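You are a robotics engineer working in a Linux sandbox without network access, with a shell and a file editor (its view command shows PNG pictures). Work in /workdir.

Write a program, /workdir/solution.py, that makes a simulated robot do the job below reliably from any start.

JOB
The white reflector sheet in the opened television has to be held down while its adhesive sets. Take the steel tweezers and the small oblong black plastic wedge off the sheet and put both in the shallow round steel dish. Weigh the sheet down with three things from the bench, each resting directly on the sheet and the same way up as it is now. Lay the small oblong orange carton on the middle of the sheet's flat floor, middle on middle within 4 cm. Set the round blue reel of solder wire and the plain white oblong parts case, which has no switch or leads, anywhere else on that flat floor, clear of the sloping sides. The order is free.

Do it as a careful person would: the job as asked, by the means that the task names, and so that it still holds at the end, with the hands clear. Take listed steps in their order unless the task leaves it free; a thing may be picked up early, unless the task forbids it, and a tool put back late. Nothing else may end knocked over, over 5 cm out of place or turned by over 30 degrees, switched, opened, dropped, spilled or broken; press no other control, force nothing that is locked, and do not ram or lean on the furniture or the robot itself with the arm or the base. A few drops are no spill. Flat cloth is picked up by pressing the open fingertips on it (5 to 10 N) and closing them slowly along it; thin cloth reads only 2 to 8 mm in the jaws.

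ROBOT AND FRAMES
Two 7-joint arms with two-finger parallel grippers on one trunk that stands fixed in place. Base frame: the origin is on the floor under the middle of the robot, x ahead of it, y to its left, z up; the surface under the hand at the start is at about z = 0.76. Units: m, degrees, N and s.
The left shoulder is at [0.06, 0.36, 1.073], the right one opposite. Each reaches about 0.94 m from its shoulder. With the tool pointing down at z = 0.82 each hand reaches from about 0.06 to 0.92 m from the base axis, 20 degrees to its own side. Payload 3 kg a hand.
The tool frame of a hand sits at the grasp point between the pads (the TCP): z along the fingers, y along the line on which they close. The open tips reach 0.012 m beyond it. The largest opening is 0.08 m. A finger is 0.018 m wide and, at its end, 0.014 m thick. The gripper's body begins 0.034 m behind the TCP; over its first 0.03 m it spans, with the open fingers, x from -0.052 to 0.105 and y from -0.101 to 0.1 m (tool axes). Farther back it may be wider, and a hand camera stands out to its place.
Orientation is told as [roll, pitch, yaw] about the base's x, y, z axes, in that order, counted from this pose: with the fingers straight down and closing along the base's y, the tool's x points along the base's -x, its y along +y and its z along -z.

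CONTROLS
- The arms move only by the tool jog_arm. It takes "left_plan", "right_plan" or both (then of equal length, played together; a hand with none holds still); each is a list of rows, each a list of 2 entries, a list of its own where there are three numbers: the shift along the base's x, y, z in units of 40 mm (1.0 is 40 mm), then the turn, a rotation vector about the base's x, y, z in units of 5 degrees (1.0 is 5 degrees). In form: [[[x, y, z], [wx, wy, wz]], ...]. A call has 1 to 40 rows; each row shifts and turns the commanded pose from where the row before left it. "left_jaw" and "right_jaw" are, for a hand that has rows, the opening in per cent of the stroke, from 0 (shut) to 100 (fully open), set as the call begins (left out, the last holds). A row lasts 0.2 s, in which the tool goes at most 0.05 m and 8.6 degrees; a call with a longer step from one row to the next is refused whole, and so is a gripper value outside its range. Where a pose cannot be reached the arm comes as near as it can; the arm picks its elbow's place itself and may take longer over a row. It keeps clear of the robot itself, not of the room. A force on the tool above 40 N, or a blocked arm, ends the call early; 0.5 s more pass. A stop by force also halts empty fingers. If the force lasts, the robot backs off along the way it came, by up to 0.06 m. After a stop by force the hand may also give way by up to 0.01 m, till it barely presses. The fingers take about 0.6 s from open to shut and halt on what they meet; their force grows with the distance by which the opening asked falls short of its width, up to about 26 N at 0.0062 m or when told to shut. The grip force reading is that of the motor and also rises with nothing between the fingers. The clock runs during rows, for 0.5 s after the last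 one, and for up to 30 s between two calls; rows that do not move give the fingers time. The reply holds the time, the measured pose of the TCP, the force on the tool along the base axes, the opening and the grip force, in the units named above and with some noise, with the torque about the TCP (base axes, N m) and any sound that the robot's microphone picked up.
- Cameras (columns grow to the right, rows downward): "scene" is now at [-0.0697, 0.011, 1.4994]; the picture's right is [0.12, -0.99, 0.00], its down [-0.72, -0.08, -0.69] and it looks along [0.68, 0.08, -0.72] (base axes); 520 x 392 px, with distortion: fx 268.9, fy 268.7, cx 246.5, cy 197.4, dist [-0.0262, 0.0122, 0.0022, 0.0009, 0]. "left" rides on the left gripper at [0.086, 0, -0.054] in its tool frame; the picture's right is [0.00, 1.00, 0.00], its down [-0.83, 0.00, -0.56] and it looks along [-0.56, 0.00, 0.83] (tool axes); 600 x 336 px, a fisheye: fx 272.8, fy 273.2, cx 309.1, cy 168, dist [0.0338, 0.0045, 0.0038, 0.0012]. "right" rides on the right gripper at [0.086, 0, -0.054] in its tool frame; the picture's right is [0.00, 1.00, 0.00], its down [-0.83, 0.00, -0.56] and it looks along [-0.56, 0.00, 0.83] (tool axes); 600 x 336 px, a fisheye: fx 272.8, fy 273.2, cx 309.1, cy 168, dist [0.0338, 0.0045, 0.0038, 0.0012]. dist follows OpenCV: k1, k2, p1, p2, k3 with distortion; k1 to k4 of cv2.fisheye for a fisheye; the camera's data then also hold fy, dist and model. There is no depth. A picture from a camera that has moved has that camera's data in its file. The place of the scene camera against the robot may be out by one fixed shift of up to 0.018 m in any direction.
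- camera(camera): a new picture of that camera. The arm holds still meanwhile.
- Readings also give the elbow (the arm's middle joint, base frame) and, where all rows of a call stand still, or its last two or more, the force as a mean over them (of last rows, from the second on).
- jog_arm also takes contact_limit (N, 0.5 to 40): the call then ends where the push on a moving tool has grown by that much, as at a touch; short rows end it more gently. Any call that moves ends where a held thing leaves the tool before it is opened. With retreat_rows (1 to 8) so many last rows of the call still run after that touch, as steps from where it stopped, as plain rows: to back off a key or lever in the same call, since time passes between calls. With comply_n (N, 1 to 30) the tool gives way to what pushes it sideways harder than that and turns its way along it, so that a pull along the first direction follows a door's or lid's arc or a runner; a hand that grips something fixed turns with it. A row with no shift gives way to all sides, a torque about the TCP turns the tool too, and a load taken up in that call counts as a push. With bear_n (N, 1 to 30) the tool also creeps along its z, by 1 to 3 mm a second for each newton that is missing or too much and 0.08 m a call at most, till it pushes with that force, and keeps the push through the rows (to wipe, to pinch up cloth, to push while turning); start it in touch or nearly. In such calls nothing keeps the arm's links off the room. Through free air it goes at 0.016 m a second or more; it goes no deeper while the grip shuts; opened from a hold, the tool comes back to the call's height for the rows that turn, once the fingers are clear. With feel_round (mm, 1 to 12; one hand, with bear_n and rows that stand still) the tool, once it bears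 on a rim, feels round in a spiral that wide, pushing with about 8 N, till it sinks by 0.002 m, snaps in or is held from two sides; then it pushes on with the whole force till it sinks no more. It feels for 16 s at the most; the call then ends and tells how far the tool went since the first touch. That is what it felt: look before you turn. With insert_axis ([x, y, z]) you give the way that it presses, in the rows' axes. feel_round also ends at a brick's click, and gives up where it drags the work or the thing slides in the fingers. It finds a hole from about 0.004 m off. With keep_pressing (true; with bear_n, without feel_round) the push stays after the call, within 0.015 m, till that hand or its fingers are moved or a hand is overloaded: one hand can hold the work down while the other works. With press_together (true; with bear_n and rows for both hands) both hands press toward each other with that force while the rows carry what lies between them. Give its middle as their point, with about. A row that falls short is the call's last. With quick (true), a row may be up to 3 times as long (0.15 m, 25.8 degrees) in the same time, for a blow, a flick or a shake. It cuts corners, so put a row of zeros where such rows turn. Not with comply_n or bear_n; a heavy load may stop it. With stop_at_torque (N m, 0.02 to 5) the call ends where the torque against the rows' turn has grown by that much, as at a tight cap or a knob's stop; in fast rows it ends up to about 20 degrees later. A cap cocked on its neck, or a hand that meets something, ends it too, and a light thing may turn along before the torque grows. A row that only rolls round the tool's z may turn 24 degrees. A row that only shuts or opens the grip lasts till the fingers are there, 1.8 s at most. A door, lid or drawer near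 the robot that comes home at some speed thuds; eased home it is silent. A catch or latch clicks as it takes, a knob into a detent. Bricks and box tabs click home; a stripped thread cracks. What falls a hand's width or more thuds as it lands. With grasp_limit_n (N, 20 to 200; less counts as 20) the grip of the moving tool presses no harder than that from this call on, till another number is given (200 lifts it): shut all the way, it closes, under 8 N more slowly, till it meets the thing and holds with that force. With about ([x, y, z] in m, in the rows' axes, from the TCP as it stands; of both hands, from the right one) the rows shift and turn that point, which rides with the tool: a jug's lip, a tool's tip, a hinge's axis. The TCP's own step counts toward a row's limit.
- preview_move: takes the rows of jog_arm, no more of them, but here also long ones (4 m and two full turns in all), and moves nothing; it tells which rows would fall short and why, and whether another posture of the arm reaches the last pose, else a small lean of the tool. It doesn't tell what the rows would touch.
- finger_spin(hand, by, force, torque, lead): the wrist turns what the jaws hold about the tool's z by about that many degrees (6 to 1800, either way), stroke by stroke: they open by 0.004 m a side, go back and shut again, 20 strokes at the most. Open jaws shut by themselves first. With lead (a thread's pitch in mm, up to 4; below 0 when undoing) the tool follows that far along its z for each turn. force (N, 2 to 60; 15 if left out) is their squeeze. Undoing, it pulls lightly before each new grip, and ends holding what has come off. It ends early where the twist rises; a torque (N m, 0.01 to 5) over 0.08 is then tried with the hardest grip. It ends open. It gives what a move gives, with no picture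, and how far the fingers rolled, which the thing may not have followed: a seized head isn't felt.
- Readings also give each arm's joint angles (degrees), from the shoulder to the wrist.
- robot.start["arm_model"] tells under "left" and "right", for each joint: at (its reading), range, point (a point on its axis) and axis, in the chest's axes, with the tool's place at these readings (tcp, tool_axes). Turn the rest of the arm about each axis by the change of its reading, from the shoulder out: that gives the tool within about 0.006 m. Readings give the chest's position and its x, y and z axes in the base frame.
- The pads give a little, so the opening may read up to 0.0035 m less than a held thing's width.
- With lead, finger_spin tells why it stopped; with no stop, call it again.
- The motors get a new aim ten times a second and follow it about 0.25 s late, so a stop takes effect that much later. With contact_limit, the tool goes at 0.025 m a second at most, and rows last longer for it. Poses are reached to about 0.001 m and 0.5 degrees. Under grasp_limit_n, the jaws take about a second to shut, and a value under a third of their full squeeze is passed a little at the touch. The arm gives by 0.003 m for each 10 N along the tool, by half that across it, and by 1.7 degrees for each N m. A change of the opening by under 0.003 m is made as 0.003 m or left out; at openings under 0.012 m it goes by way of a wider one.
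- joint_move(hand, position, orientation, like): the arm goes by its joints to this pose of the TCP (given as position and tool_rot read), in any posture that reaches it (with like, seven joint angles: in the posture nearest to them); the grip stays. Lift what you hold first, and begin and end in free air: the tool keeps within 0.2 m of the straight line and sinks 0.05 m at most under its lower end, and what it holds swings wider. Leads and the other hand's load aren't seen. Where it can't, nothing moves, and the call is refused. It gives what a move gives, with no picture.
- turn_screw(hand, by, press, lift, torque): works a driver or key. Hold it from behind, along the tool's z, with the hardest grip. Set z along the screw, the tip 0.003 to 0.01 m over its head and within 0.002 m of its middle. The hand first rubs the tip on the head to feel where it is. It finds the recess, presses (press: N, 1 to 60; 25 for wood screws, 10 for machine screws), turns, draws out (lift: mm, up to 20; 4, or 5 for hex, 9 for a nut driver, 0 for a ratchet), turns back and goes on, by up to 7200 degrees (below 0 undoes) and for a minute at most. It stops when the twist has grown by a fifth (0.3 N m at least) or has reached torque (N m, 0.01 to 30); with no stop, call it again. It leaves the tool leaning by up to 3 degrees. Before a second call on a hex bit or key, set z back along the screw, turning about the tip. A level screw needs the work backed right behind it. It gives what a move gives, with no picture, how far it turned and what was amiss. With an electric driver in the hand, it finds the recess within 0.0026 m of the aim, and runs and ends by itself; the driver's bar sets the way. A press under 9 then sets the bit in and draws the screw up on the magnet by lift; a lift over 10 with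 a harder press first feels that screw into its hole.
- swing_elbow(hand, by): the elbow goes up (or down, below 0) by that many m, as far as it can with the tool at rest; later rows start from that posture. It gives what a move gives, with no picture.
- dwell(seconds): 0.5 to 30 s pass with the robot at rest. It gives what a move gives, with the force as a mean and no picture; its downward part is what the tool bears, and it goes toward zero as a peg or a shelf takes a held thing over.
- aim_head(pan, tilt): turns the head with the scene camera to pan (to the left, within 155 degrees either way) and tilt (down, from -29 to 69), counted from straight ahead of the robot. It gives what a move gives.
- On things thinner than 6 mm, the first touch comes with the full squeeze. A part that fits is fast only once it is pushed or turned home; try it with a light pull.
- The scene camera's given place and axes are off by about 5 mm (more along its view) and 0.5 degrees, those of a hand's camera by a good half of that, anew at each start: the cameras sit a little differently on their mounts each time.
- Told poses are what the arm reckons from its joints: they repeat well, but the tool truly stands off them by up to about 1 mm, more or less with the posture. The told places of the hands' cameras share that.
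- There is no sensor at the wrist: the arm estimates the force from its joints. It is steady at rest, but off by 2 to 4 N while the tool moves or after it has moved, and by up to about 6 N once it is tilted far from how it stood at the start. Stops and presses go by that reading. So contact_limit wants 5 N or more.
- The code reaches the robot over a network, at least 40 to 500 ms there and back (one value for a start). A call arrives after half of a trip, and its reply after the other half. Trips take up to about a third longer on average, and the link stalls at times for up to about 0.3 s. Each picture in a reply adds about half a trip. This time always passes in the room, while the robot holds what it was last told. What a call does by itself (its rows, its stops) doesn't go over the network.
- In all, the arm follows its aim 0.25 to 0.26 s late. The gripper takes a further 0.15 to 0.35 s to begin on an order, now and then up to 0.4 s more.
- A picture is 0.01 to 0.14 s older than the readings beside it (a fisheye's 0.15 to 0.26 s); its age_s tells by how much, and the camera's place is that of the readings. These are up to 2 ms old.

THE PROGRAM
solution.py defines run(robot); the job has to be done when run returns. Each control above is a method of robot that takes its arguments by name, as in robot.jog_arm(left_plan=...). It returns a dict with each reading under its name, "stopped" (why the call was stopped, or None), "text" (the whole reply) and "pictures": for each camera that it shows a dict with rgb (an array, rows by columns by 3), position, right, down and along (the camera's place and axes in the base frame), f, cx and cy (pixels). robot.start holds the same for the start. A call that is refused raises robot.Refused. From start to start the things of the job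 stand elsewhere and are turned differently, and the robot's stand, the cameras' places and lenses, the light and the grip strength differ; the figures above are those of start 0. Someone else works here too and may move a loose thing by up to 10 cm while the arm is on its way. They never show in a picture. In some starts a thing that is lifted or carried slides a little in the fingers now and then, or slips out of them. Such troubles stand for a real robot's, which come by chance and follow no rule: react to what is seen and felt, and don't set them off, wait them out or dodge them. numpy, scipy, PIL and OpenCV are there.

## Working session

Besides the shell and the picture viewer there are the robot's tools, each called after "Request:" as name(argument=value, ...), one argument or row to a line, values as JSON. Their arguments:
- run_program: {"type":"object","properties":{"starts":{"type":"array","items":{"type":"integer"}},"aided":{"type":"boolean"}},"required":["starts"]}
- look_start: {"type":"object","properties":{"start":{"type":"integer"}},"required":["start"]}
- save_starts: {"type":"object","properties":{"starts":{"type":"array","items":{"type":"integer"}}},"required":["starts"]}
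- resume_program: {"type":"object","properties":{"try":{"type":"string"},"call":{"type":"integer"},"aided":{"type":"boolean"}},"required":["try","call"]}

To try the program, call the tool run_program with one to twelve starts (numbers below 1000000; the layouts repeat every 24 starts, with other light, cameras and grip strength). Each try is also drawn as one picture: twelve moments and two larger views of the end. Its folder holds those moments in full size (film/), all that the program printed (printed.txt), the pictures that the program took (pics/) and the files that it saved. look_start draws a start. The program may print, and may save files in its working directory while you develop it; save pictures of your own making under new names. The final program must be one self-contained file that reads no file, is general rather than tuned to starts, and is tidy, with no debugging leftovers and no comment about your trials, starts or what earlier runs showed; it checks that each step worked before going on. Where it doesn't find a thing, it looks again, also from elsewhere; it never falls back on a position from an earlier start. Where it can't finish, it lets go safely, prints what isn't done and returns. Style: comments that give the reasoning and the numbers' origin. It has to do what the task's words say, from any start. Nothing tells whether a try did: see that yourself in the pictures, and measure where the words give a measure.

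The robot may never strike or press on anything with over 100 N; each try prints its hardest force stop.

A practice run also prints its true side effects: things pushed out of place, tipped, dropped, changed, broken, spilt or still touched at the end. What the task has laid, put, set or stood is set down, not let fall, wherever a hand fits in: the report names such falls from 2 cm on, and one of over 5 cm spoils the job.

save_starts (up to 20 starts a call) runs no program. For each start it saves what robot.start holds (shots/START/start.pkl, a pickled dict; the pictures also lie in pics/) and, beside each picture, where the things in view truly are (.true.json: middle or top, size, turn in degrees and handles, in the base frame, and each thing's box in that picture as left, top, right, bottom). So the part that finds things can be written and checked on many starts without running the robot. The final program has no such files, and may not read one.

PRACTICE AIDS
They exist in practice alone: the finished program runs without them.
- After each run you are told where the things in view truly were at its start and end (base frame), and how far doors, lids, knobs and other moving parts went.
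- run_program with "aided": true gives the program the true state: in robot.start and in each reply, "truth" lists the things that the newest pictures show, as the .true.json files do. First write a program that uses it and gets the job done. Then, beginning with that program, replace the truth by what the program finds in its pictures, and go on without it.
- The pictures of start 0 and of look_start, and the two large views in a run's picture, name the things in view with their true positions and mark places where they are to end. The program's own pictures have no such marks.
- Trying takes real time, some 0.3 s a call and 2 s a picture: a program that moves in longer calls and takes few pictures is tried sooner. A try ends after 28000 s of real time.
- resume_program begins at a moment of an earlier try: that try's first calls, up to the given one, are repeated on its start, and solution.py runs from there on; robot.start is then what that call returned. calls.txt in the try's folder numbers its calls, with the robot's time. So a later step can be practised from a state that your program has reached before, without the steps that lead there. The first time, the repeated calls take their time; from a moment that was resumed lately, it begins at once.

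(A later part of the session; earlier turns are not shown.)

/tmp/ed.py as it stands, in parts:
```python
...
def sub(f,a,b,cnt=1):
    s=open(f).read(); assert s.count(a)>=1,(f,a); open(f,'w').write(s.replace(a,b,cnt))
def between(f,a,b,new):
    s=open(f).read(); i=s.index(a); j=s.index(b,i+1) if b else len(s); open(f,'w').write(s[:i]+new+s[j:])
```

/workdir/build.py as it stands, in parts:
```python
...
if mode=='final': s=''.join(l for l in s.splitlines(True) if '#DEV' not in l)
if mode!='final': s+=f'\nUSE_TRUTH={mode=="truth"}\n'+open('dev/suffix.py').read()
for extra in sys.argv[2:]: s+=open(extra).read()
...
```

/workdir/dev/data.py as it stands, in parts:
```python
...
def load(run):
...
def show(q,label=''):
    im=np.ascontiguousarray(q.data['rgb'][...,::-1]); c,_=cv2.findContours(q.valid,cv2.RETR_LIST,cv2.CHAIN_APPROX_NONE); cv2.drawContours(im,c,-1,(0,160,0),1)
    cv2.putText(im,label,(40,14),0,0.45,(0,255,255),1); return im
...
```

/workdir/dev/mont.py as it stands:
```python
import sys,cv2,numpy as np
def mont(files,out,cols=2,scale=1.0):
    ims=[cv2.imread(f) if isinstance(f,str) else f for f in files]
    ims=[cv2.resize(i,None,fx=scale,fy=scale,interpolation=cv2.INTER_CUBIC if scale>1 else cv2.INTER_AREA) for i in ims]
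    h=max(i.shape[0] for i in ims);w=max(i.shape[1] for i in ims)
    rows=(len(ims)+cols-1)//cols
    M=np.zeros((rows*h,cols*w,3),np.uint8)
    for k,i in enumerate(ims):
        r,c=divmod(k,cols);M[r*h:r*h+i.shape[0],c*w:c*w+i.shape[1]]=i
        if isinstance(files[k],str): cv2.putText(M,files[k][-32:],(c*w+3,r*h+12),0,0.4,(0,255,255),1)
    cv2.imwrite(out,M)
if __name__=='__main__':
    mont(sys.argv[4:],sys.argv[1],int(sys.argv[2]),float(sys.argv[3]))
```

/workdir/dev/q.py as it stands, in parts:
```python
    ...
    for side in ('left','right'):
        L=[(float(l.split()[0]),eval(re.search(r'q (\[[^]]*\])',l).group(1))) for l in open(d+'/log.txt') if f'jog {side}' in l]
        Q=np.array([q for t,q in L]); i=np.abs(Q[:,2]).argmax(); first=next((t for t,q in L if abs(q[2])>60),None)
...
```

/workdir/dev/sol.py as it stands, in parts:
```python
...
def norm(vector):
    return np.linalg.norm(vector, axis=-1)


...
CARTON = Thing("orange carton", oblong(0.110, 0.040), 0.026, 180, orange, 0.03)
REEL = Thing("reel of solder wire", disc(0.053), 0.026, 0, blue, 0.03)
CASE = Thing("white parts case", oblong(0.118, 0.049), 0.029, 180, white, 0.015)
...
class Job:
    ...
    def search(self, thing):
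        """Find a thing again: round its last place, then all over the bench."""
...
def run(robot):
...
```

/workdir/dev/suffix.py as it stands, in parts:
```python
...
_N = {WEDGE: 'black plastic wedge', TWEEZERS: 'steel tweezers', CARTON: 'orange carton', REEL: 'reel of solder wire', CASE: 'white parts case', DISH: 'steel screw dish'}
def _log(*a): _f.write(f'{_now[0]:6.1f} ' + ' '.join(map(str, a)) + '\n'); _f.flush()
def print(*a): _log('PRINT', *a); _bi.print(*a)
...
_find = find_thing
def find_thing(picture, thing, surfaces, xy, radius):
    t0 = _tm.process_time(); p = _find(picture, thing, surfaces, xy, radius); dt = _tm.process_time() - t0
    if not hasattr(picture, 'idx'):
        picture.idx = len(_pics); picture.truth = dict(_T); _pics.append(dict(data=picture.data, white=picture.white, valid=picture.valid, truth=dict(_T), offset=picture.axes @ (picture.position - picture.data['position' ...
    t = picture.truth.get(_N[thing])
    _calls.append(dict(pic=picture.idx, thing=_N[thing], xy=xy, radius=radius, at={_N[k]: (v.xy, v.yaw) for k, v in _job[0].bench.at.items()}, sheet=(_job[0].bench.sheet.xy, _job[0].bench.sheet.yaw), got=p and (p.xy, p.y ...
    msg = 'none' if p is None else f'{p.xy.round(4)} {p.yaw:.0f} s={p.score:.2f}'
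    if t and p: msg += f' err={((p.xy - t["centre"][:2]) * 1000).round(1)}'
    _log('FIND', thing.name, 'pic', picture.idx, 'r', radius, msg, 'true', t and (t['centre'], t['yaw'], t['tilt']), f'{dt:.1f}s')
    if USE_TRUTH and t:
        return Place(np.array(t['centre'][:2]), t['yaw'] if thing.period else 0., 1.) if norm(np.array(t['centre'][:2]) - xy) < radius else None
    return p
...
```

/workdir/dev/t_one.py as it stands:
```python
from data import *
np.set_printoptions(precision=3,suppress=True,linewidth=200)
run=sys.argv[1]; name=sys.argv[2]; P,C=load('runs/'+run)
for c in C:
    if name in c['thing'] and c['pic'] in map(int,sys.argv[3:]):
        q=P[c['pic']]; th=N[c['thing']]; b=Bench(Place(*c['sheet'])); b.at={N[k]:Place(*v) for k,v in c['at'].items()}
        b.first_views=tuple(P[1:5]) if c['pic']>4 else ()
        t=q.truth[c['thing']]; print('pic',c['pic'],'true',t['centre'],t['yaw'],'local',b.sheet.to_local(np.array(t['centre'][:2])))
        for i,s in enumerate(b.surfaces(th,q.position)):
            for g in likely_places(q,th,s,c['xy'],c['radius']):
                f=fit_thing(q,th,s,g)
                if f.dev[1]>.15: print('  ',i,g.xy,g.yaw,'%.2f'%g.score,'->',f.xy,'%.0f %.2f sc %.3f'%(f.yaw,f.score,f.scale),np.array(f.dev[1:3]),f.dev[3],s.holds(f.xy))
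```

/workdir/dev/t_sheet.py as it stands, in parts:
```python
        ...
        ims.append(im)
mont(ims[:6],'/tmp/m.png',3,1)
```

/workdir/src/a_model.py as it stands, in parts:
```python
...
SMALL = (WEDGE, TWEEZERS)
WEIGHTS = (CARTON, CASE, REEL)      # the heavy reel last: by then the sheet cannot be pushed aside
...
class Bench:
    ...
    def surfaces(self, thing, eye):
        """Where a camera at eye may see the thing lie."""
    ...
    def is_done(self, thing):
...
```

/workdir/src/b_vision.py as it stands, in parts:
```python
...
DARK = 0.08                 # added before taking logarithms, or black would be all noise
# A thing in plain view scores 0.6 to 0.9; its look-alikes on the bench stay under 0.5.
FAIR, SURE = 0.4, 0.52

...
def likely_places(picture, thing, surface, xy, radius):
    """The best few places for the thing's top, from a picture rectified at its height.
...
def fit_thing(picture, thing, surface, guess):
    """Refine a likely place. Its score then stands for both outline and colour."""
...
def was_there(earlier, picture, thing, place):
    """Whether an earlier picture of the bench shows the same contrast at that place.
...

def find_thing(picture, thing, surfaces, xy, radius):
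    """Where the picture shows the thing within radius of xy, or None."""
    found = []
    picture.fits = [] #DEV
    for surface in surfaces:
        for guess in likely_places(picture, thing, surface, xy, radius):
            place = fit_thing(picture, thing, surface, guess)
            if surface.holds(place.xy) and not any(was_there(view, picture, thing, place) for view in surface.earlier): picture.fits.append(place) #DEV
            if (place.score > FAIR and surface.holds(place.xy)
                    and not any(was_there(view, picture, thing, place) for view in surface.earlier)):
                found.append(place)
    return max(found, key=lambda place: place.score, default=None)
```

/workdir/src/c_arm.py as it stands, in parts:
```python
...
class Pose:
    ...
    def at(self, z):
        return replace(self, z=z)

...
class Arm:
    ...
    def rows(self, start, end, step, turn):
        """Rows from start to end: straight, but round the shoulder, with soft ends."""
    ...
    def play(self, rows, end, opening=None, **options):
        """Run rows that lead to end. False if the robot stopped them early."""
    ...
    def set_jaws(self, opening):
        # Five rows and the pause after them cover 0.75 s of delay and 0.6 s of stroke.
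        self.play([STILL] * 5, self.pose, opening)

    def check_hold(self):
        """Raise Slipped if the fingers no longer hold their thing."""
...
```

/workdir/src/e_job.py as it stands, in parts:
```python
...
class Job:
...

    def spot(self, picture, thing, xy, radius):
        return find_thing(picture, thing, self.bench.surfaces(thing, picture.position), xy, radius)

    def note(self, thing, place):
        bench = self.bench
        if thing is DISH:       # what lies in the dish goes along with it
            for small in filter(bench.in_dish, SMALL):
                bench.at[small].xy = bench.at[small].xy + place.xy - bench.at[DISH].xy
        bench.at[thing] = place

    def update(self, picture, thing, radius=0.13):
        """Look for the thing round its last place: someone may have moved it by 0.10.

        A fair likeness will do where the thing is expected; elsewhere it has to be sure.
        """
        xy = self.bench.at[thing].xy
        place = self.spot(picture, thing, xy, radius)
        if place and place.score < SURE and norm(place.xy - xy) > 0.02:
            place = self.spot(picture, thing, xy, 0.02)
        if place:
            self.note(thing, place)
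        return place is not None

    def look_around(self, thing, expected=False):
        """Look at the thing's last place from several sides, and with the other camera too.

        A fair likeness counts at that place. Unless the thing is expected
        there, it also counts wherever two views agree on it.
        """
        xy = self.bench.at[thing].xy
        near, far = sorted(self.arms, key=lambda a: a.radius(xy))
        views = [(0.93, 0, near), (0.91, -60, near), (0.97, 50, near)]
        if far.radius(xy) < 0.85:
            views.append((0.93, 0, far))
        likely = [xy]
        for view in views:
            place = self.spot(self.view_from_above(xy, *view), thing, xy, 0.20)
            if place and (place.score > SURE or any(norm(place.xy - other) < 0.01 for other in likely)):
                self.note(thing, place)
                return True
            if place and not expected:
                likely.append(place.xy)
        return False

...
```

```bash
cd /workdir; grep -h ELBOW runs/016_start52/log.txt; cat > dev/odd.py <<'E'
# odd.py run... : events worth a look
import sys,re,numpy as np
for d in sys.argv[1:]:
    out=[]; last={}; lo={}
    for l in open(d+'/log.txt'):
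        t=l.split()[0] if l.strip() else ''
        m=re.search(r'FIND (.*) pic (\d+) r ([\d.]+) (.*) true (.*) [\d.]+s',l)
        if m:
            n=m[1].replace(' of solder wire','').split()[-1]; tr=eval(m[5])
            if tr and n in last and np.linalg.norm(np.subtract(tr[0],last[n])[:2])>.015: out.append(f'{t} {n} MOVED {np.subtract(tr[0],last[n]).round(2)[:2]}')
            if tr: last[n]=tr[0]
            if m[3]=='0.4': continue
            if m[4]=='none': out.append(f'{n}@{m[2]} none'); continue
            s=float(re.search(r's=([\d.]+)',l)[1]); e=re.search(r'err=\[([^]]*)\]',l); e=np.linalg.norm(list(map(float,e[1].split()))) if e else 0
            if s<.48 or e>5: out.append(f'{n}@{m[2]} s{s} e{e:.0f}')
        m=re.search(r' (PICK \w+|DRAW_NEARER) (.*\w)',l)
        if m:
            n=m[2].replace(' of solder wire','').split()[-1]; last.pop(n,None)
            if m[1][0]=='D': out.append('drag')
        if 'lim' in l and "'contact_limit': 18" in l: last.pop('carton',None)
        if ("'contact_limit': 18" in l or "'contact_limit': 10" in l or "'contact_limit': 7" in l) and 'stopped' in l: out.append(f'{t} STOP'+re.search(r"limit': (\d+)",l)[1])
        if 'PRINT' in l and 'Done' not in l: out.append(t+l.split('PRINT')[1].rstrip()[:60])
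    print(d[5:],'; '.join(out[:int(__import__('os').environ.get('N',30))]))
E
python3 dev/odd.py runs/016* runs/012* runs/013_start4* runs/013_start5[0178]; grep -B3 "left the tool" runs/016_start60/log.txt | cut -c1-130
```

```text
 325.7 ELBOW [-128.9, -82.3, 67.8, 132.8, 68.8, 100.5, -65.0] [0.313, 0.167, 1.146]
 329.8 ELBOW [-55.3, -18.4, 19.1, 135.9, 6.5, 61.7, -20.5] [0.068, 0.3238, 1.3968] None
016_start52 wedge@8 none; wedge@9 s0.47 e1; tweezers@13 s0.76 e11; drag; 256.6 reel MOVED [ 0.06 -0.  ]
016_start53 
016_start54 tweezers@12 s0.8 e10; tweezers@22 s0.59 e15
016_start55 wedge@8 s0.46 e3; tweezers@12 s0.84 e10; drag
016_start56 wedge@8 s0.47 e1; tweezers@9 none; tweezers@11 none; dish@13 s0.45 e0
016_start58 tweezers@22 s0.56 e12
016_start60 169.7 Note: the orange carton slipped out of the fingers.; case@21 none; tweezers@26 s0.61 e10
016_start61 tweezers@12 s0.77 e12; drag; drag; 260.5 reel MOVED [-0.06 -0.02]; reel@26 none
012_start12 tweezers@12 s0.81 e8
012_start5 wedge@8 s0.41 e42; wedge@8 none; case@19 s0.43 e1
012_start6 case@22 none; case@23 s0.46 e2; case@30 s0.42 e1
013_start48 tweezers@12 s0.85 e9; drag; tweezers@25 s0.62 e13
013_start49 tweezers@12 s0.85 e9; tweezers@22 s0.61 e15
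013_start50 tweezers@12 s0.79 e9; 246.6 reel MOVED [-0.05  0.03]; dish@23 none; tweezers@23 none; tweezers@25 s0.43 e32; tweezers@26 s0.83 e11
013_start51 wedge@8 none; tweezers@13 s0.88 e6; drag; drag; 312.2 Note: the reel of solder wire slipped out of the fingers.; tweezers@32 s0.65 e6
013_start57 tweezers@12 s0.74 e11; drag; case@21 none; tweezers@26 s0.55 e14
013_start58 230.3 Note: the reel of solder wire slipped out of the fingers.
 164.7   jog right 4 {} [0.6665, -0.0218, 0.8601] [0.2, 0.0, 72.0] F [0.3, -1.4, -2.0] w 0.0389 q [19, 41, 12, 92, -10, 49, -37]  
 164.7 PUT right orange carton 
 164.7 CARRY right orange carton  
 168.4   jog right 17 {} [0.4441, 0.2405, 0.8603] [0.2, 0.2, 87.0] F [1.2, -1.6, -0.7] w 0.0101 q [43, 45, 18, 86, -16, 52, -21] s
```

```bash
cd /workdir && python3 dev/t_one.py 016_start56 tweezers 9 11 | cut -c1-120; cat > dev/v2.py <<'E'
import sys
from data import *
from mont import mont
ims=[]; c={}
for a in sys.argv[1:]:
    r,i=a.split(':')
    if r not in c: c.clear(); c[r]=load('runs/'+r.replace('_','_start'))[0]
    for k in i.split(','): ims.append(show(c[r][int(k)],r+' '+k))
mont(ims,'/tmp/m.png',3 if len(ims)>4 else 2,float(__import__('os').environ.get('S',1)))
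E
python3 dev/v2.py 016_56:9,11 016_60:21 016_61:26
```

```text
pic 9 true [0.389, 0.242, 0.773] -4.0 local [-0.107  0.009]
   0 [0.387 0.242] 354.0 0.53 -> [0.389 0.242] 356 0.40 sc 0.997 [0.396 1.   ] [0.747 0.738 0.788] True
   0 [0.429 0.238] 354.0 0.39 -> [0.39  0.242] 356 0.36 sc 0.970 [0.364 1.   ] [0.748 0.739 0.788] True
   0 [0.421 0.244] 174.0 0.37 -> [0.39  0.243] 355 0.29 sc 1.016 [0.286 1.   ] [0.739 0.729 0.776] True
   0 [0.435 0.248] 180.0 0.34 -> [0.44  0.248] 179 0.16 sc 0.980 [0.162 1.   ] [0.75  0.723 0.688] True
pic 11 true [0.389, 0.242, 0.773] -4.0 local [-0.107  0.009]
   0 [0.387 0.242] 354.0 0.54 -> [0.384 0.242] 356 0.39 sc 0.970 [0.386 1.   ] [0.838 0.828 0.883] True
   0 [0.385 0.236] 0.0 0.40 -> [0.386 0.237] 1 0.17 sc 0.997 [0.171 1.   ] [0.854 0.844 0.868] True
   0 [0.429 0.238] 354.0 0.39 -> [0.392 0.242] 356 0.34 sc 0.970 [0.336 1.   ] [0.837 0.828 0.882] True
```

View /tmp/m.png

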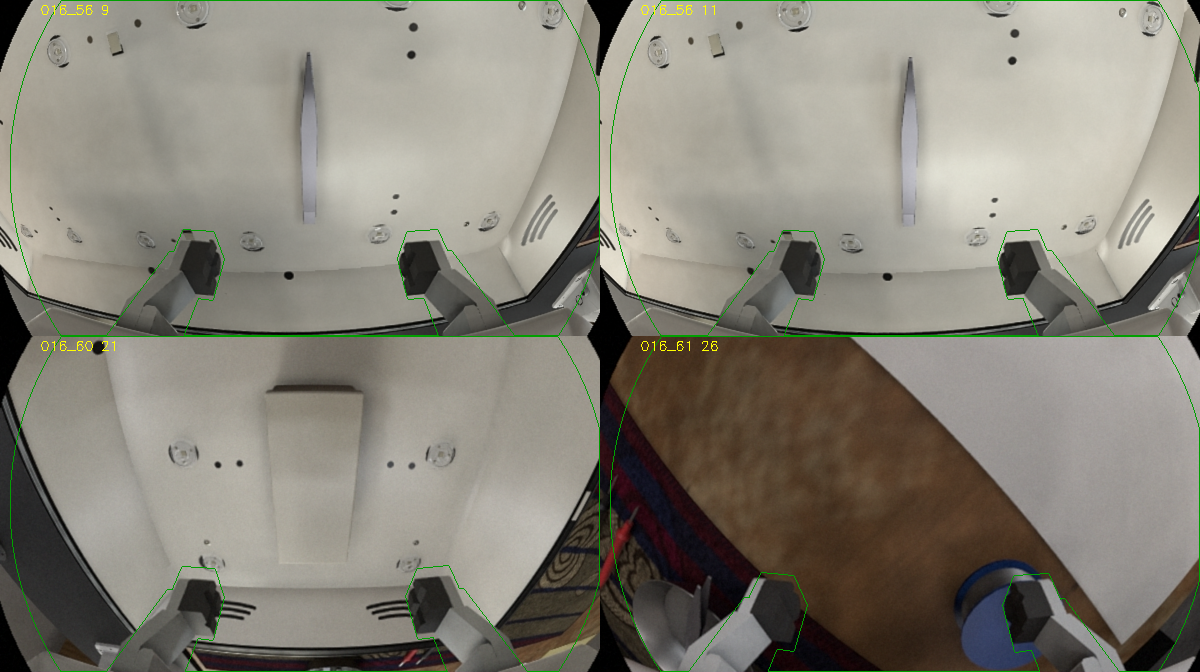

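```bash
cd /workdir && cp -r src src_016 && cat > /tmp/e.py <<'E'
import sys; sys.path.insert(0,'dev')
from ed import *
A,B,C,D,E=['src/'+n for n in ('a_model.py','b_vision.py','c_arm.py','d_plan.py','e_job.py')]
sub(B,'''# A thing in plain view scores 0.6 to 0.9; its look-alikes on the bench stay under 0.5.
FAIR, SURE = 0.4, 0.52''','''# A thing in plain view scores 0.6 to 0.9, in glare or half hidden down to 0.3. Bare
# ground stays under that, and the closest look-alikes on the bench under 0.5.
FAINT, FAIR, SURE = 0.3, 0.4, 0.52''')
between(B,'def find_thing(',None,'''def find_thing(picture, thing, surfaces, xy, radius, least=FAIR, expected=None):
    """The place within radius of xy that best shows the thing, or None.

    It has to score least, but less near the place where the thing is expected:
    a look-alike would hardly lie just there.
    """
    found = []
    picture.fits = [] #DEV
    for surface in surfaces:
        guesses = likely_places(picture, thing, surface, xy, radius)
        if expected and surface.holds(expected.xy):
            guesses.append(expected)
        for guess in guesses:
            place = fit_thing(picture, thing, surface, guess)
            if surface.holds(place.xy) and not any(was_there(view, picture, thing, place) for view in surface.earlier): picture.fits.append(place) #DEV
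            needed = np.interp(norm(place.xy - expected.xy), (0.008, 0.03), (FAINT, least)) if expected else least
            if (place.score > needed and surface.holds(place.xy)
                    and not any(was_there(view, picture, thing, place) for view in surface.earlier)):
                found.append(place)
    return max(found, key=lambda place: place.score, default=None)
''')
sub(E,'''    def spot(self, picture, thing, xy, radius):
        return find_thing(picture, thing, self.bench.surfaces(thing, picture.position), xy, radius)
''','''    def spot(self, picture, thing, *where):
        return find_thing(picture, thing, self.bench.surfaces(thing, picture.position), *where)
''')
between(E,'    def update(','    def look_around(','''    def update(self, picture, thing, radius=0.13):
        """Look for the thing round its last place: someone may have moved it by 0.10."""
        last = self.bench.at[thing]
        place = self.spot(picture, thing, last.xy, radius, SURE, last)
        if place:
            self.note(thing, place)
        return place is not None

''')
S='dev/suffix.py'
sub(S,"def find_thing(picture, thing, surfaces, xy, radius):","def find_thing(picture, thing, surfaces, xy, radius, *more):")
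sub(S,"p = _find(picture, thing, surfaces, xy, radius);","p = _find(picture, thing, surfaces, xy, radius, *more);")
E
python3 /tmp/e.py; cat > dev/x_drop.py <<'E'

# stress: drop each thing once, at a random point of its way
_rng = np.random.default_rng(int(_tm.time() * 1000) % 100000); _dropped = set(); _trav = Arm.travel
def _travel(s, pose, opening=None):
    if s.held and s.held not in _dropped and s.held in DROP:
        th = s.held; _dropped.add(th); rows = s.rows(s.pose, pose, .028, 6.); k = int(_rng.integers(0, max(len(rows) - 2, 1)))
        if k: s.play(rows[:k], s.pose)
        s.play(rows[k:k + 4], s.pose, min(th.width + .012, .08)); s.set_jaws(0.); _log('DROPPED', th.name, k, len(rows), s.pose.xy.round(3)); s.check_hold()
    _trav(s, pose, opening)
Arm.travel = _travel
DROP = SMALL + WEIGHTS
_settle = Job.settle
def _st(s, th):
    t0 = _now[0]; _settle(s, th); t = _T.get(_N[th]); _log('SETTLED', th.name, s.bench.is_done(th), round(_now[0] - t0), t['centre'], t['tilt'])
Job.settle = _st
Job.inspect = lambda s: None
Job.undone = lambda s: []
E
python3 build.py log dev/x_drop.py
```

```text
(no output)
```

Request:
run_program(
  starts=[62,63,64,65,66,67],
  aided=true,
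)

```text
start 62: the program ran to its end; ended at 606 s after 305 calls; force stops 0; side effects: solder reel was dropped, not set down; black wedge was dropped, not set down; black plastic wedge was let fall 8 cm into its place; white parts case was let fall 2 cm into its place; reel of solder wire was let fall 5 cm into its place; picture: runs/017_start62/film.png
truly, at the start (base frame, m): steel tweezers middle [0.389, 0.192, 0.773], turned -4.0 degrees; steel screw dish middle [0.419, -0.147, 0.774], turned 114.0 degrees; black plastic wedge middle [0.398, 0.08, 0.777], turned -91.0 degrees; orange carton middle [0.724, 0.169, 0.775], turned -35.0 degrees; backlight pan of the television top [0.395, 0.3, 0.773], turned -90.0 degrees; white parts case middle [0.243, -0.23, 0.777], turned 107.0 degrees; reel of solder wire middle [0.439, -0.33, 0.773], turned -71.0 degrees; heart pattern blanket middle [0.585, 0.193, 0.761], its own corners [[0.21, 0.683, 0.761], [0.21, -0.265, 0.761], [0.96, -0.265, 0.761], [0.96, 0.532, 0.761]], 100% lying open; black lead of the LED tester middle [0.591, 0.279, 0.764]; red lead of the LED tester middle [0.581, 0.294, 0.764]; white reflector sheet middle [0.401, 0.299, 0.782], its own corners [[0.201, 0.648, 0.809], [0.201, -0.048, 0.809], [0.602, -0.048, 0.808], [0.602, 0.648, 0.808]], 100% lying open; opened television middle [0.4, 0.298, 0.788], turned -90.0 degrees; sprung leg of the steel tweezers middle [0.388, 0.192, 0.776], turned to 3.4 degrees (shut 0.0, open 4.0); black probe of the LED tester middle [0.58, -0.173, 0.766], turned -98.0 degrees; red probe of the LED tester middle [0.55, -0.173, 0.766], turned -98.0 degrees; black stand foot of the television middle [0.664, 0.429, 0.768], turned -164.0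 degrees
truly, at the end (base frame, m): steel tweezers middle [0.431, -0.172, 0.782], turned -67.0 degrees; steel screw dish middle [0.419, -0.143, 0.774], turned 114.0 degrees; black plastic wedge middle [0.416, -0.074, 0.766], turned -168.0 degrees; orange carton middle [0.393, 0.304, 0.785], turned -90.0 degrees; backlight pan of the television top [0.395, 0.3, 0.773], turned -90.0 degrees; white parts case middle [0.323, -0.018, 0.812], turned 102.0 degrees; reel of solder wire middle [0.413, -0.128, 0.786], turned -49.0 degrees; black probe of the multimeter middle [0.363, 0.674, 0.766], turned 0.0 degrees; red lead of the multimeter middle [0.389, 0.689, 0.758]; red probe of the multimeter middle [0.373, 0.704, 0.764], turned 0.0 degrees; black lead of the multimeter middle [0.349, 0.688, 0.746]; white diffuser plate middle [0.585, -0.595, 0.761], turned 0.0 degrees; LED strip tester middle [0.682, 0.633, 0.78], turned -92.0 degrees; black stand foot of the television middle [0.664, 0.429, 0.768], turned -164.0 degrees; range dial of the multimeter middle [0.691, 0.83, 0.809], turned to -0.0 degrees (shut -180.0, open 180.0); white reflector sheet middle [0.401, 0.299, 0.782], its own corners [[0.201, 0.648, 0.809], [0.201, -0.048, 0.808], [0.602, -0.048, 0.808], [0.602, 0.648, 0.808]], 100% lying open
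truly, parts that move: sprung leg of the steel tweezers turns from 0 (shut) to 4 (open) degrees: 3.4 at the start, 2.6 to 3.6 on the way, 2.6 at the end; red rocker switch of the LED tester turns from -12 (shut) to 12 (open) degrees: -12 at the start, -12 to -12 on the way, -12 at the end; range dial of the multimeter turns from -180 (shut) to 180 (open) degrees: -0 at the start, -0 to -0 on the way, -0 at the end; top drawer of the chest slides from 0 (shut) to 380 (open) mm: 0 at the start, 0 to 0 on the way, 0 at the end
Note: the black wedge slipped out of the fingers.
Note: the black wedge was not found.
Note: the steel tweezers slipped out of the fingers.
Note: the orange carton slipped out of the fingers.
Note: the white parts case slipped out of the fingers.
Note: the white parts case was not found.
Note: the reel of solder wire slipped out of the fingers.
Note: the reel of solder wire was not found.
Done: tweezers and wedge are in the dish; carton, reel and case rest on the sheet.

start 63: the program ran to its end; ended at 619 s after 340 calls; force stops 0; side effects: reflector sheet was pushed out of place; black wedge was dropped, not set down; black plastic wedge was let fall 8 cm into its place; picture: runs/017_start63/film.png
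truly, at the start (base frame, m): steel tweezers middle [0.439, 0.242, 0.773], turned -4.0 degrees; steel screw dish middle [0.496, -0.192, 0.774], turned -169.0 degrees; black plastic wedge middle [0.448, 0.13, 0.777], turned -91.0 degrees; orange carton middle [0.848, 0.071, 0.775], turned -31.0 degrees; backlight pan of the television top [0.445, 0.35, 0.773], turned -90.0 degrees; white parts case middle [0.279, -0.159, 0.777], turned 79.0 degrees; reel of solder wire middle [0.447, -0.304, 0.773], turned -23.0 degrees; sprung leg of the steel tweezers middle [0.438, 0.242, 0.776], turned to 3.4 degrees (shut 0.0, open 4.0); heart pattern blanket middle [0.635, 0.243, 0.761], its own corners [[0.26, 0.733, 0.761], [0.26, -0.215, 0.761], [1.01, -0.215, 0.761], [1.01, 0.582, 0.761]], 100% lying open; white reflector sheet middle [0.451, 0.349, 0.782], its own corners [[0.251, 0.698, 0.809], [0.251, 0.002, 0.809], [0.652, 0.002, 0.808], [0.652, 0.698, 0.808]], 100% lying open; opened television middle [0.45, 0.348, 0.788], turned -90.0 degrees; black lead of the LED tester middle [0.641, 0.329, 0.764]; red lead of the LED tester middle [0.631, 0.344, 0.764]; red probe of the LED tester middle [0.6, -0.123, 0.766], turned -98.0 degrees; black probe of the LED tester middle [0.63, -0.123, 0.766], turned -98.0 degrees; black stand foot of the television middle [0.714, 0.479, 0.768], turned -164.0 degrees
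truly, at the end (base frame, m): steel tweezers middle [0.359, 0.201, 0.789], turned -94.0 degrees; orange carton middle [0.444, 0.352, 0.787], turned -89.0 degrees; backlight pan of the television top [0.445, 0.349, 0.773], turned -90.0 degrees; white parts case middle [0.279, -0.159, 0.777], turned 79.0 degrees; reel of solder wire middle [0.447, -0.304, 0.773], turned -23.0 degrees; red probe of the multimeter middle [0.423, 0.754, 0.764], turned 0.0 degrees; red lead of the multimeter middle [0.439, 0.739, 0.758]; black lead of the multimeter middle [0.399, 0.738, 0.746]; white diffuser plate middle [0.635, -0.545, 0.761], turned 0.0 degrees; opened television middle [0.45, 0.348, 0.788], turned -90.0 degrees; LED strip tester middle [0.732, 0.683, 0.78], turned -92.0 degrees; red rocker switch of the LED tester middle [0.754, 0.647, 0.779], turned to -12.0 degrees (shut -12.0, open 12.0); black stand foot of the television middle [0.714, 0.479, 0.768], turned -164.0 degrees
truly, parts that move: sprung leg of the steel tweezers turns from 0 (shut) to 4 (open) degrees: 3.4 at the start, 3.3 to 3.6 on the way, 3.4 at the end; red rocker switch of the LED tester turns from -12 (shut) to 12 (open) degrees: -12 at the start, -12 to -12 on the way, -12 at the end; top drawer of the chest slides from 0 (shut) to 380 (open) mm: 0 at the start, 0 to 0 on the way, 0 at the end; small drawer marked RESISTORS slides from 0 (shut) to 110 (open) mm: 0 at the start, 0 to 0 on the way, 0 at the end; range dial of the multimeter turns from -180 (shut) to 180 (open) degrees: -0 at the start, -0 to -0 on the way, -0 at the end; small drawer marked FUSES slides from 0 (shut) to 110 (open) mm: 0 at the start, 0 to 0 on the way, 0 at the end
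Note: the black wedge slipped out of the fingers.
Note: the black wedge was not found.
Note: the steel tweezers slipped out of the fingers.
Note: the steel dish was not found.
Note: the orange carton slipped out of the fingers.
Note: the white parts case was not found.
Note: the reel of solder wire was not found.
Done: tweezers and wedge are in the dish; carton, reel and case rest on the sheet.

start 64: the program ran to its end; ended at 496 s after 241 calls; force stops 0; side effects: solder reel tipped; picture: runs/017_start64/film.png
truly, at the start (base frame, m): steel tweezers middle [0.39, 0.142, 0.773], turned -4.0 degrees; steel screw dish middle [0.672, -0.244, 0.774], turned -88.0 degrees; black plastic wedge middle [0.398, 0.03, 0.777], turned -87.0 degrees; orange carton middle [0.823, 0.184, 0.775], turned -135.0 degrees; backlight pan of the television top [0.395, 0.25, 0.773], turned -90.0 degrees; white parts case middle [0.448, -0.271, 0.777], turned -145.0 degrees; reel of solder wire middle [0.326, -0.381, 0.773], turned 83.0 degrees; red lead of the LED tester middle [0.581, 0.244, 0.764]; black lead of the LED tester middle [0.591, 0.229, 0.764]; black stand foot of the television middle [0.664, 0.379, 0.768], turned -164.0 degrees; heart pattern blanket middle [0.585, 0.143, 0.761], its own corners [[0.21, 0.633, 0.761], [0.21, -0.315, 0.761], [0.96, -0.315, 0.761], [0.96, 0.482, 0.761]], 100% lying open; red probe of the LED tester middle [0.55, -0.223, 0.766], turned -98.0 degrees; black probe of the LED tester middle [0.58, -0.223, 0.766], turned -98.0 degrees; white reflector sheet middle [0.402, 0.249, 0.782], its own corners [[0.202, 0.598, 0.808], [0.202, -0.098, 0.808], [0.603, -0.098, 0.809], [0.603, 0.598, 0.809]], 100% lying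 open; opened television middle [0.4, 0.248, 0.788], turned -90.0 degrees; sprung leg of the steel tweezers middle [0.389, 0.142, 0.776], turned to 3.4 degrees (shut 0.0, open 4.0)
truly, at the end (base frame, m): steel tweezers middle [0.68, -0.26, 0.781], turned -97.0 degrees; steel screw dish middle [0.677, -0.237, 0.774], turned -85.0 degrees; black plastic wedge middle [0.669, -0.239, 0.771], turned -96.0 degrees; orange carton middle [0.393, 0.242, 0.786], turned -91.0 degrees; backlight pan of the television top [0.393, 0.256, 0.773], turned -90.0 degrees; white parts case middle [0.395, 0.066, 0.786], turned -92.0 degrees; reel of solder wire middle [0.391, 0.464, 0.785], turned 32.0 degrees; red lead of the multimeter middle [0.389, 0.641, 0.758]; black lead of the multimeter middle [0.349, 0.638, 0.746]; white diffuser plate middle [0.585, -0.645, 0.761], turned 0.0 degrees; yellow wire cap middle [0.636, 0.734, 0.763], turned -90.0 degrees; LED strip tester middle [0.682, 0.583, 0.78], turned -92.0 degrees; range dial of the multimeter middle [0.691, 0.78, 0.809], turned to -0.0 degrees (shut -180.0, open 180.0); red rocker switch of the LED tester middle [0.704, 0.547, 0.779], turned to -12.0 degrees (shut -12.0, open 12.0)
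truly, parts that move: sprung leg of the steel tweezers turns from 0 (shut) to 4 (open) degrees: 3.4 at the start, 3.2 to 3.6 on the way, 3.4 at the end; range dial of the multimeter turns from -180 (shut) to 180 (open) degrees: -0 at the start, -0 to -0 on the way, -0 at the end; red rocker switch of the LED tester turns from -12 (shut) to 12 (open) degrees: -12 at the start, -12 to -12 on the way, -12 at the end; top drawer of the chest slides from 0 (shut) to 380 (open) mm: 0 at the start, 0 to 0 on the way, 0 at the end
Note: the black wedge slipped out of the fingers.
Note: the steel tweezers slipped out of the fingers.
Note: the orange carton slipped out of the fingers.
Note: the white parts case slipped out of the fingers.
Note: the reel of solder wire slipped out of the fingers.
Done: tweezers and wedge are in the dish; carton, reel and case rest on the sheet.

start 65: the program ran to its end; ended at 404 s after 227 calls; force stops 0; side effects: tweezers was dropped, not set down; steel tweezers was let fall 6 cm into its place; picture: runs/017_start65/film.png
truly, at the start (base frame, m): steel tweezers middle [0.439, 0.142, 0.773], turned -4.0 degrees; steel screw dish middle [0.471, -0.23, 0.774], turned -153.0 degrees; black plastic wedge middle [0.448, 0.03, 0.777], turned -91.0 degrees; orange carton middle [0.782, 0.052, 0.775], turned -18.0 degrees; backlight pan of the television top [0.445, 0.25, 0.773], turned -90.0 degrees; white parts case middle [0.321, -0.184, 0.777], turned -27.0 degrees; reel of solder wire middle [0.52, -0.388, 0.773], turned 82.0 degrees; black probe of the LED tester middle [0.63, -0.222, 0.766], turned -98.0 degrees; red probe of the LED tester middle [0.6, -0.222, 0.766], turned -98.0 degrees; sprung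 leg of the steel tweezers middle [0.438, 0.142, 0.776], turned to 3.4 degrees (shut 0.0, open 4.0); heart pattern blanket middle [0.635, 0.143, 0.761], its own corners [[0.26, 0.633, 0.761], [0.26, -0.315, 0.761], [1.01, -0.315, 0.761], [1.01, 0.482, 0.761]], 100% lying open; white reflector sheet middle [0.451, 0.249, 0.782], its own corners [[0.251, 0.598, 0.809], [0.251, -0.098, 0.809], [0.652, -0.098, 0.808], [0.652, 0.598, 0.808]], 100% lying open; opened television middle [0.45, 0.249, 0.788], turned -90.0 degrees; black lead of the LED tester middle [0.641, 0.229, 0.764]; red lead of the LED tester middle [0.631, 0.244, 0.764]
truly, at the end (base frame, m): steel tweezers middle [0.486, -0.213, 0.787], turned -69.0 degrees; steel screw dish middle [0.471, -0.232, 0.774], turned -151.0 degrees; black plastic wedge middle [0.483, -0.223, 0.771], turned -86.0 degrees; orange carton middle [0.443, 0.244, 0.785], turned -89.0 degrees; backlight pan of the television top [0.445, 0.25, 0.773], turned -90.0 degrees; white parts case middle [0.44, 0.056, 0.786], turned -91.0 degrees; reel of solder wire middle [0.444, 0.453, 0.785], turned 153.0 degrees; red probe of the multimeter middle [0.422, 0.654, 0.764], turned 0.0 degrees; red lead of the multimeter middle [0.439, 0.639, 0.758]; black lead of the multimeter middle [0.399, 0.638, 0.746]; white diffuser plate middle [0.635, -0.645, 0.761], turned 0.0 degrees; LED strip tester middle [0.732, 0.583, 0.78], turned -92.0 degrees; range dial of the multimeter middle [0.741, 0.78, 0.809], turned to -0.0 degrees (shut -180.0, open 180.0)
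truly, parts that move: sprung leg of the steel tweezers turns from 0 (shut) to 4 (open) degrees: 3.4 at the start, 3.4 to 3.6 on the way, 3.4 at the end; range dial of the multimeter turns from -180 (shut) to 180 (open) degrees: -0 at the start, -0 to -0 on the way, -0 at the end; red rocker switch of the LED tester turns from -12 (shut) to 12 (open) degrees: -12 at the start, -12 to -12 on the way, -12 at the end; top drawer of the chest slides from 0 (shut) to 380 (open) mm: 0 at the start, 0 to 0 on the way, 0 at the end; second drawer of the chest slides from 0 (shut) to 380 (open) mm: 0 at the start, 0 to 0 on the way, 0 at the end
Note: the black wedge slipped out of the fingers.
Note: the steel tweezers slipped out of the fingers.
Note: the orange carton slipped out of the fingers.
Note: the white parts case slipped out of the fingers.
Note: the reel of solder wire slipped out of the fingers.
Done: tweezers and wedge are in the dish; carton, reel and case rest on the sheet.

start 66: the program ran to its end; ended at 525 s after 284 calls; force stops 0; side effects: solder reel tipped; solder reel was dropped, not set down; reel of solder wire was let fall 5 cm into its place; picture: runs/017_start66/film.png
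truly, at the start (base frame, m): steel tweezers middle [0.389, 0.142, 0.773], turned -4.0 degrees; steel screw dish middle [0.442, -0.205, 0.774], turned 114.0 degrees; black plastic wedge middle [0.398, 0.03, 0.777], turned -90.0 degrees; orange carton middle [0.701, -0.045, 0.775], turned -98.0 degrees; backlight pan of the television top [0.395, 0.25, 0.773], turned -90.0 degrees; white parts case middle [0.27, -0.212, 0.777], turned -54.0 degrees; reel of solder wire middle [0.486, -0.355, 0.773], turned 14.0 degrees; black probe of the LED tester middle [0.58, -0.223, 0.766], turned -98.0 degrees; red probe of the LED tester middle [0.55, -0.223, 0.766], turned -98.0 degrees; black lead of the LED tester middle [0.591, 0.229, 0.764]; red lead of the LED tester middle [0.581, 0.244, 0.764]; heart pattern blanket middle [0.585, 0.143, 0.761], its own corners [[0.21, 0.633, 0.761], [0.21, -0.315, 0.761], [0.96, -0.315, 0.761], [0.96, 0.482, 0.761]], 100% lying open; black stand foot of the television middle [0.664, 0.379, 0.768], turned -164.0 degrees; white reflector sheet middle [0.401, 0.249, 0.782], its own corners [[0.201, 0.598, 0.809], [0.201, -0.098, 0.809], [0.602, -0.098, 0.808], [0.602, 0.598, 0.808]], 100% lying open; opened television middle [0.4, 0.248, 0.788], turned -90.0 degrees; sprung leg of the steel tweezers middle [0.388, 0.142, 0.776], turned to 3.4 degrees (shut 0.0, open 4.0)
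truly, at the end (base frame, m): steel tweezers middle [0.447, -0.228, 0.781], turned -90.0 degrees; steel screw dish middle [0.442, -0.205, 0.774], turned 114.0 degrees; black plastic wedge middle [0.431, -0.206, 0.77], turned -91.0 degrees; orange carton middle [0.404, 0.236, 0.785], turned -31.0 degrees; backlight pan of the television top [0.395, 0.25, 0.773], turned -90.0 degrees; white parts case middle [0.394, 0.07, 0.786], turned -90.0 degrees; reel of solder wire middle [0.44, 0.328, 0.798], turned 111.0 degrees; black probe of the multimeter middle [0.363, 0.624, 0.766], turned 0.0 degrees; red probe of the multimeter middle [0.373, 0.654, 0.764], turned 0.0 degrees; red lead of the multimeter middle [0.389, 0.639, 0.758]; black lead of the multimeter middle [0.349, 0.638, 0.746]; white diffuser plate middle [0.585, -0.645, 0.761], turned 0.0 degrees; LED strip tester middle [0.682, 0.583, 0.78], turned -92.0 degrees; range dial of the multimeter middle [0.691, 0.78, 0.809], turned to -0.0 degrees (shut -180.0, open 180.0)
truly, parts that move: sprung leg of the steel tweezers turns from 0 (shut) to 4 (open) degrees: 3.4 at the start, 3.3 to 3.4 on the way, 3.4 at the end; range dial of the multimeter turns from -180 (shut) to 180 (open) degrees: -0 at the start, -0 to -0 on the way, -0 at the end; red rocker switch of the LED tester turns from -12 (shut) to 12 (open) degrees: -12 at the start, -12 to -12 on the way, -12 at the end; top drawer of the chest slides from 0 (shut) to 380 (open) mm: 0 at the start, 0 to 0 on the way, 0 at the end
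Note: the black wedge slipped out of the fingers.
Note: the steel tweezers slipped out of the fingers.
Note: the orange carton slipped out of the fingers.
Note: the white parts case slipped out of the fingers.
Note: the reel of solder wire slipped out of the fingers.
Note: the reel of solder wire slipped out of the fingers.
Note: the reel of solder wire was not found.
Done: tweezers and wedge are in the dish; carton, reel and case rest on the sheet.

start 67: the program ran to its end; ended at 479 s after 284 calls; force stops 0; side effects: solder reel tipped; white parts case was dropped, not set down; white parts case was let fall 7 cm into its place; reel of solder wire was let fall 4 cm into its place; picture: runs/017_start67/film.png
truly, at the start (base frame, m): steel tweezers middle [0.389, 0.192, 0.773], turned -4.0 degrees; steel screw dish middle [0.446, -0.209, 0.774], turned -69.0 degrees; black plastic wedge middle [0.398, 0.08, 0.777], turned -87.0 degrees; orange carton middle [0.779, 0.0, 0.775], turned 102.0 degrees; backlight pan of the television top [0.395, 0.3, 0.773], turned -90.0 degrees; white parts case middle [0.259, -0.144, 0.777], turned 143.0 degrees; reel of solder wire middle [0.434, -0.346, 0.773], turned 99.0 degrees; black probe of the LED tester middle [0.58, -0.173, 0.766], turned -98.0 degrees; red probe of the LED tester middle [0.55, -0.173, 0.766], turned -98.0 degrees; black lead of the LED tester middle [0.591, 0.279, 0.764]; red lead of the LED tester middle [0.581, 0.294, 0.764]; heart pattern blanket middle [0.585, 0.193, 0.761], its own corners [[0.21, 0.683, 0.761], [0.21, -0.265, 0.761], [0.96, -0.265, 0.761], [0.96, 0.532, 0.761]], 100% lying open; black stand foot of the television middle [0.664, 0.429, 0.768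], turned -164.0 degrees; white reflector sheet middle [0.402, 0.299, 0.782], its own corners [[0.202, 0.648, 0.808], [0.201, -0.048, 0.808], [0.602, -0.048, 0.809], [0.603, 0.647, 0.809]], 100% lying open; opened television middle [0.4, 0.298, 0.788], turned -90.0 degrees; sprung leg of the steel tweezers middle [0.389, 0.192, 0.776], turned to 3.4 degrees (shut 0.0, open 4.0)
truly, at the end (base frame, m): steel tweezers middle [0.441, -0.236, 0.782], turned -80.0 degrees; steel screw dish middle [0.446, -0.21, 0.774], turned -69.0 degrees; black plastic wedge middle [0.457, -0.208, 0.771], turned -90.0 degrees; orange carton middle [0.392, 0.3, 0.785], turned 91.0 degrees; backlight pan of the television top [0.395, 0.3, 0.773], turned -90.0 degrees; white parts case middle [0.37, 0.088, 0.786], turned 100.0 degrees; reel of solder wire middle [0.439, 0.088, 0.798], turned 104.0 degrees; black probe of the multimeter middle [0.363, 0.674, 0.766], turned 0.0 degrees; red lead of the multimeter middle [0.389, 0.689, 0.758]; red probe of the multimeter middle [0.373, 0.704, 0.764], turned 0.0 degrees; black lead of the multimeter middle [0.349, 0.688, 0.746]; white diffuser plate middle [0.585, -0.595, 0.761], turned 0.0 degrees; LED strip tester middle [0.682, 0.633, 0.78], turned -92.0 degrees; black stand foot of the television middle [0.664, 0.429, 0.768], turned -164.0 degrees; range dial of the multimeter middle [0.691, 0.83, 0.809], turned to -0.0 degrees (shut -180.0, open 180.0); white reflector sheet middle [0.402, 0.3, 0.782], its own corners [[0.202, 0.648, 0.808], [0.202, -0.048, 0.808], [0.603, -0.047, 0.809], [0.603, 0.648, 0.809]], 100% lying open
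truly, parts that move: sprung leg of the steel tweezers turns from 0 (shut) to 4 (open) degrees: 3.4 at the start, 3.3 to 3.6 on the way, 3.4 at the end; red rocker switch of the LED tester turns from -12 (shut) to 12 (open) degrees: -12 at the start, -12 to -12 on the way, -12 at the end; range dial of the multimeter turns from -180 (shut) to 180 (open) degrees: -0 at the start, -0 to -0 on the way, -0 at the end; top drawer of the chest slides from 0 (shut) to 380 (open) mm: 0 at the start, 0 to 0 on the way, 0 at the end
Note: the black wedge slipped out of the fingers.
Note: the steel tweezers slipped out of the fingers.
Note: the orange carton slipped out of the fingers.
Note: the orange carton slipped out of the fingers.
Note: the white parts case slipped out of the fingers.
Note: the reel of solder wire slipped out of the fingers.
Note: the reel of solder wire was not found.
Done: tweezers and wedge are in the dish; carton, reel and case rest on the sheet.
```

```bash
cd /workdir; cat > dev/drops.py <<'E'
import sys,re,numpy as np
for d in sys.argv[1:]:
    L=open(d+'/log.txt').read().split('\n'); sh=np.array(eval(re.search(r'SHEET Place\(xy=array\((\[[^]]*\])','\n'.join(L))[1]))
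    for i,l in enumerate(L):
        if 'DROPPED' in l:
            m=re.search(r'DROPPED (\D*) (\d+) (\d+) \[(.*)\]',l); n=m[1]; xy=np.array(list(map(float,m[4].split())))
            f=next((x for x in L[i:] if 'FIND '+n in x),None); s=next((x for x in L[i:] if 'SETTLED '+n in x),'')
            t=eval(re.search(r'true (.*) [\d.]+s',f)[1]); sc=re.search(r's=([\d.]+)',f)
            print(d[-2:],n.replace(' of solder wire','').split()[-1],f'{m[2]}/{m[3]}','rel',(np.array(t[0][:2])-sh).round(3),'z',t[0][2],'yaw',t[1],'tilt',t[2],'pic',re.search(r'pic (\d+)',f)[1],sc and sc[1],'=>',*re.findall(r'(True|False) (\d+) .* (\d+)$',s)[0])
E
python3 dev/drops.py runs/017*; python3 dev/odd.py runs/017_start63 runs/017_start64 runs/017_start66 runs/017_start67 | sed 's/ out of the fingers//g; s/Note: the //g'
```

```text
62 wedge 6/10 rel [ 0.018 -0.375] z 0.766 yaw -168.0 tilt 180 pic 7 None => False 121 180
62 tweezers 4/15 rel [ 0.005 -0.236] z 0.773 yaw -27.0 tilt 1 pic 24 0.81 => True 96 13
62 carton 2/14 rel [ 0.266 -0.104] z 0.775 yaw -50.0 tilt 0 pic 31 0.66 => True 74 0
62 case 7/15 rel [-0.075 -0.319] z 0.812 yaw 102.0 tilt 26 pic 37 None => False 143 26
62 reel 6/17 rel [ 0.015 -0.429] z 0.786 yaw -49.0 tilt 15 pic 54 None => False 120 15
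63 wedge 9/13 rel [ 0.051 -0.427] z 0.766 yaw 80.0 tilt 180 pic 7 None => False 120 180
63 tweezers 3/17 rel [ 0.007 -0.198] z 0.774 yaw -9.0 tilt 1 pic 24 0.70 => False 142 10
63 carton 2/17 rel [ 0.305 -0.217] z 0.775 yaw -54.0 tilt 0 pic 46 0.52 => True 92 3
64 wedge 2/15 rel [ 0.063 -0.28 ] z 0.778 yaw -95.0 tilt 90 pic 7 0.48 => True 92 90
64 tweezers 6/20 rel [ 0.097 -0.256] z 0.779 yaw -39.0 tilt 5 pic 15 0.66 => True 92 13
64 carton 12/17 rel [ 0.075 -0.005] z 0.788 yaw -110.0 tilt 4 pic 22 0.75 => True 92 2
64 case 4/14 rel [ 0.03  -0.419] z 0.777 yaw -135.0 tilt 0 pic 28 0.92 => True 77 0
64 reel 16/32 rel [-0.078 -0.174] z 0.788 yaw 21.0 tilt 172 pic 34 0.79 => True 88 180
65 wedge 2/11 rel [ 0.004 -0.276] z 0.778 yaw -87.0 tilt 12 pic 11 0.59 => True 72 0
65 tweezers 13/16 rel [ 0.027 -0.465] z 0.787 yaw -85.0 tilt 0 pic 18 0.69 => True 42 0
65 carton 3/15 rel [ 0.263 -0.118] z 0.775 yaw -65.0 tilt 0 pic 21 0.66 => True 68 0
65 case 7/12 rel [-0.04  -0.228] z 0.788 yaw -74.0 tilt 2 pic 27 0.74 => True 68 0
65 reel 6/31 rel [ 0.093 -0.415] z 0.775 yaw 123.0 tilt 0 pic 33 0.81 => True 69 0
66 wedge 3/10 rel [ 0.009 -0.27 ] z 0.777 yaw -91.0 tilt 1 pic 7 0.69 => True 71 0
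66 tweezers 6/18 rel [ 0.013 -0.241] z 0.773 yaw -34.0 tilt 1 pic 14 0.72 => True 80 13
66 carton 11/17 rel [ 0.087 -0.09 ] z 0.789 yaw -93.0 tilt 3 pic 21 0.46 => True 82 0
66 case 0/13 rel [-0.11  -0.432] z 0.777 yaw -57.0 tilt 0 pic 28 0.96 => True 83 0
66 reel 21/29 rel [0.041 0.08 ] z 0.798 yaw 111.0 tilt 90 pic 37 None => False 159 90
67 wedge 0/12 rel [ 0.005 -0.231] z 0.778 yaw -88.0 tilt 90 pic 7 None => True 93 90
67 tweezers 5/17 rel [ 0.017 -0.263] z 0.773 yaw -25.0 tilt 1 pic 17 0.57 => True 82 13
67 carton 1/19 rel [ 0.323 -0.28 ] z 0.775 yaw 101.0 tilt 0 pic 27 0.60 => True 115 0
67 case 9/12 rel [-0.024 -0.21 ] z 0.786 yaw 98.0 tilt 0 pic 36 0.77 => True 27 0
67 reel 14/32 rel [ 0.042 -0.209] z 0.798 yaw 104.0 tilt 90 pic 39 None => False 114 90
017_start63 76.6 black wedge slipped.; wedge@7 none; wedge@8 none; wedge@9 none; wedge@10 none; 164.6 black wedge was not found.; 191.2 steel tweezers slipped.; dish@27 none; dish@28 none; 306.2 steel dish was not found.; drag; 357.1 orange carton slipped.; case@51 none; case@52 none; case@53 none; case@54 none; case@55 none; 513.7 white parts case was not found.; reel@67 none; reel@68 none; reel@69 none; reel@70 none; reel@71 none; 614.5 reel of solder wire was not found.
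017_start64 83.2 black wedge slipped.; wedge@8 s0.45 e2; wedge@9 s0.4 e2; wedge@12 s0.36 e1; tweezers@14 s0.45 e2; 176.5 steel tweezers slipped.; 208.6 STOP7; dish@18 s0.41 e1; 273.8 orange carton slipped.; 357.3 white parts case slipped.; 445.1 reel of solder wire slipped.
017_start66 75.0 black wedge slipped.; wedge@11 s0.38 e1; tweezers@12 s0.41 e2; 147.0 steel tweezers slipped.; dish@17 s0.36 e1; dish@18 s0.45 e1; 225.9 orange carton slipped.; carton@21 s0.46 e3; carton@23 s0.65 e6; 311.6 white parts case slipped.; case@31 s0.45 e2; 385.0 reel of solder wire slipped.; 431.3 reel of solder wire slipped.; reel@37 none; reel@38 none; reel@39 none; reel@40 none; 522.5 reel of solder wire was not found.
017_start67 71.2 black wedge slipped.; wedge@7 none; wedge@8 s0.41 e0; wedge@9 none; wedge@12 s0.45 e4; wedge@14 s0.4 e2; 162.2 steel tweezers slipped.; drag; 269.1 orange carton slipped.; 296.6 orange carton slipped.; 356.5 white parts case slipped.; 389.3 reel of solder wire slipped.; reel@39 none; reel@40 none; reel@41 none; reel@42 none; 475.3 reel of solder wire was not found.
```

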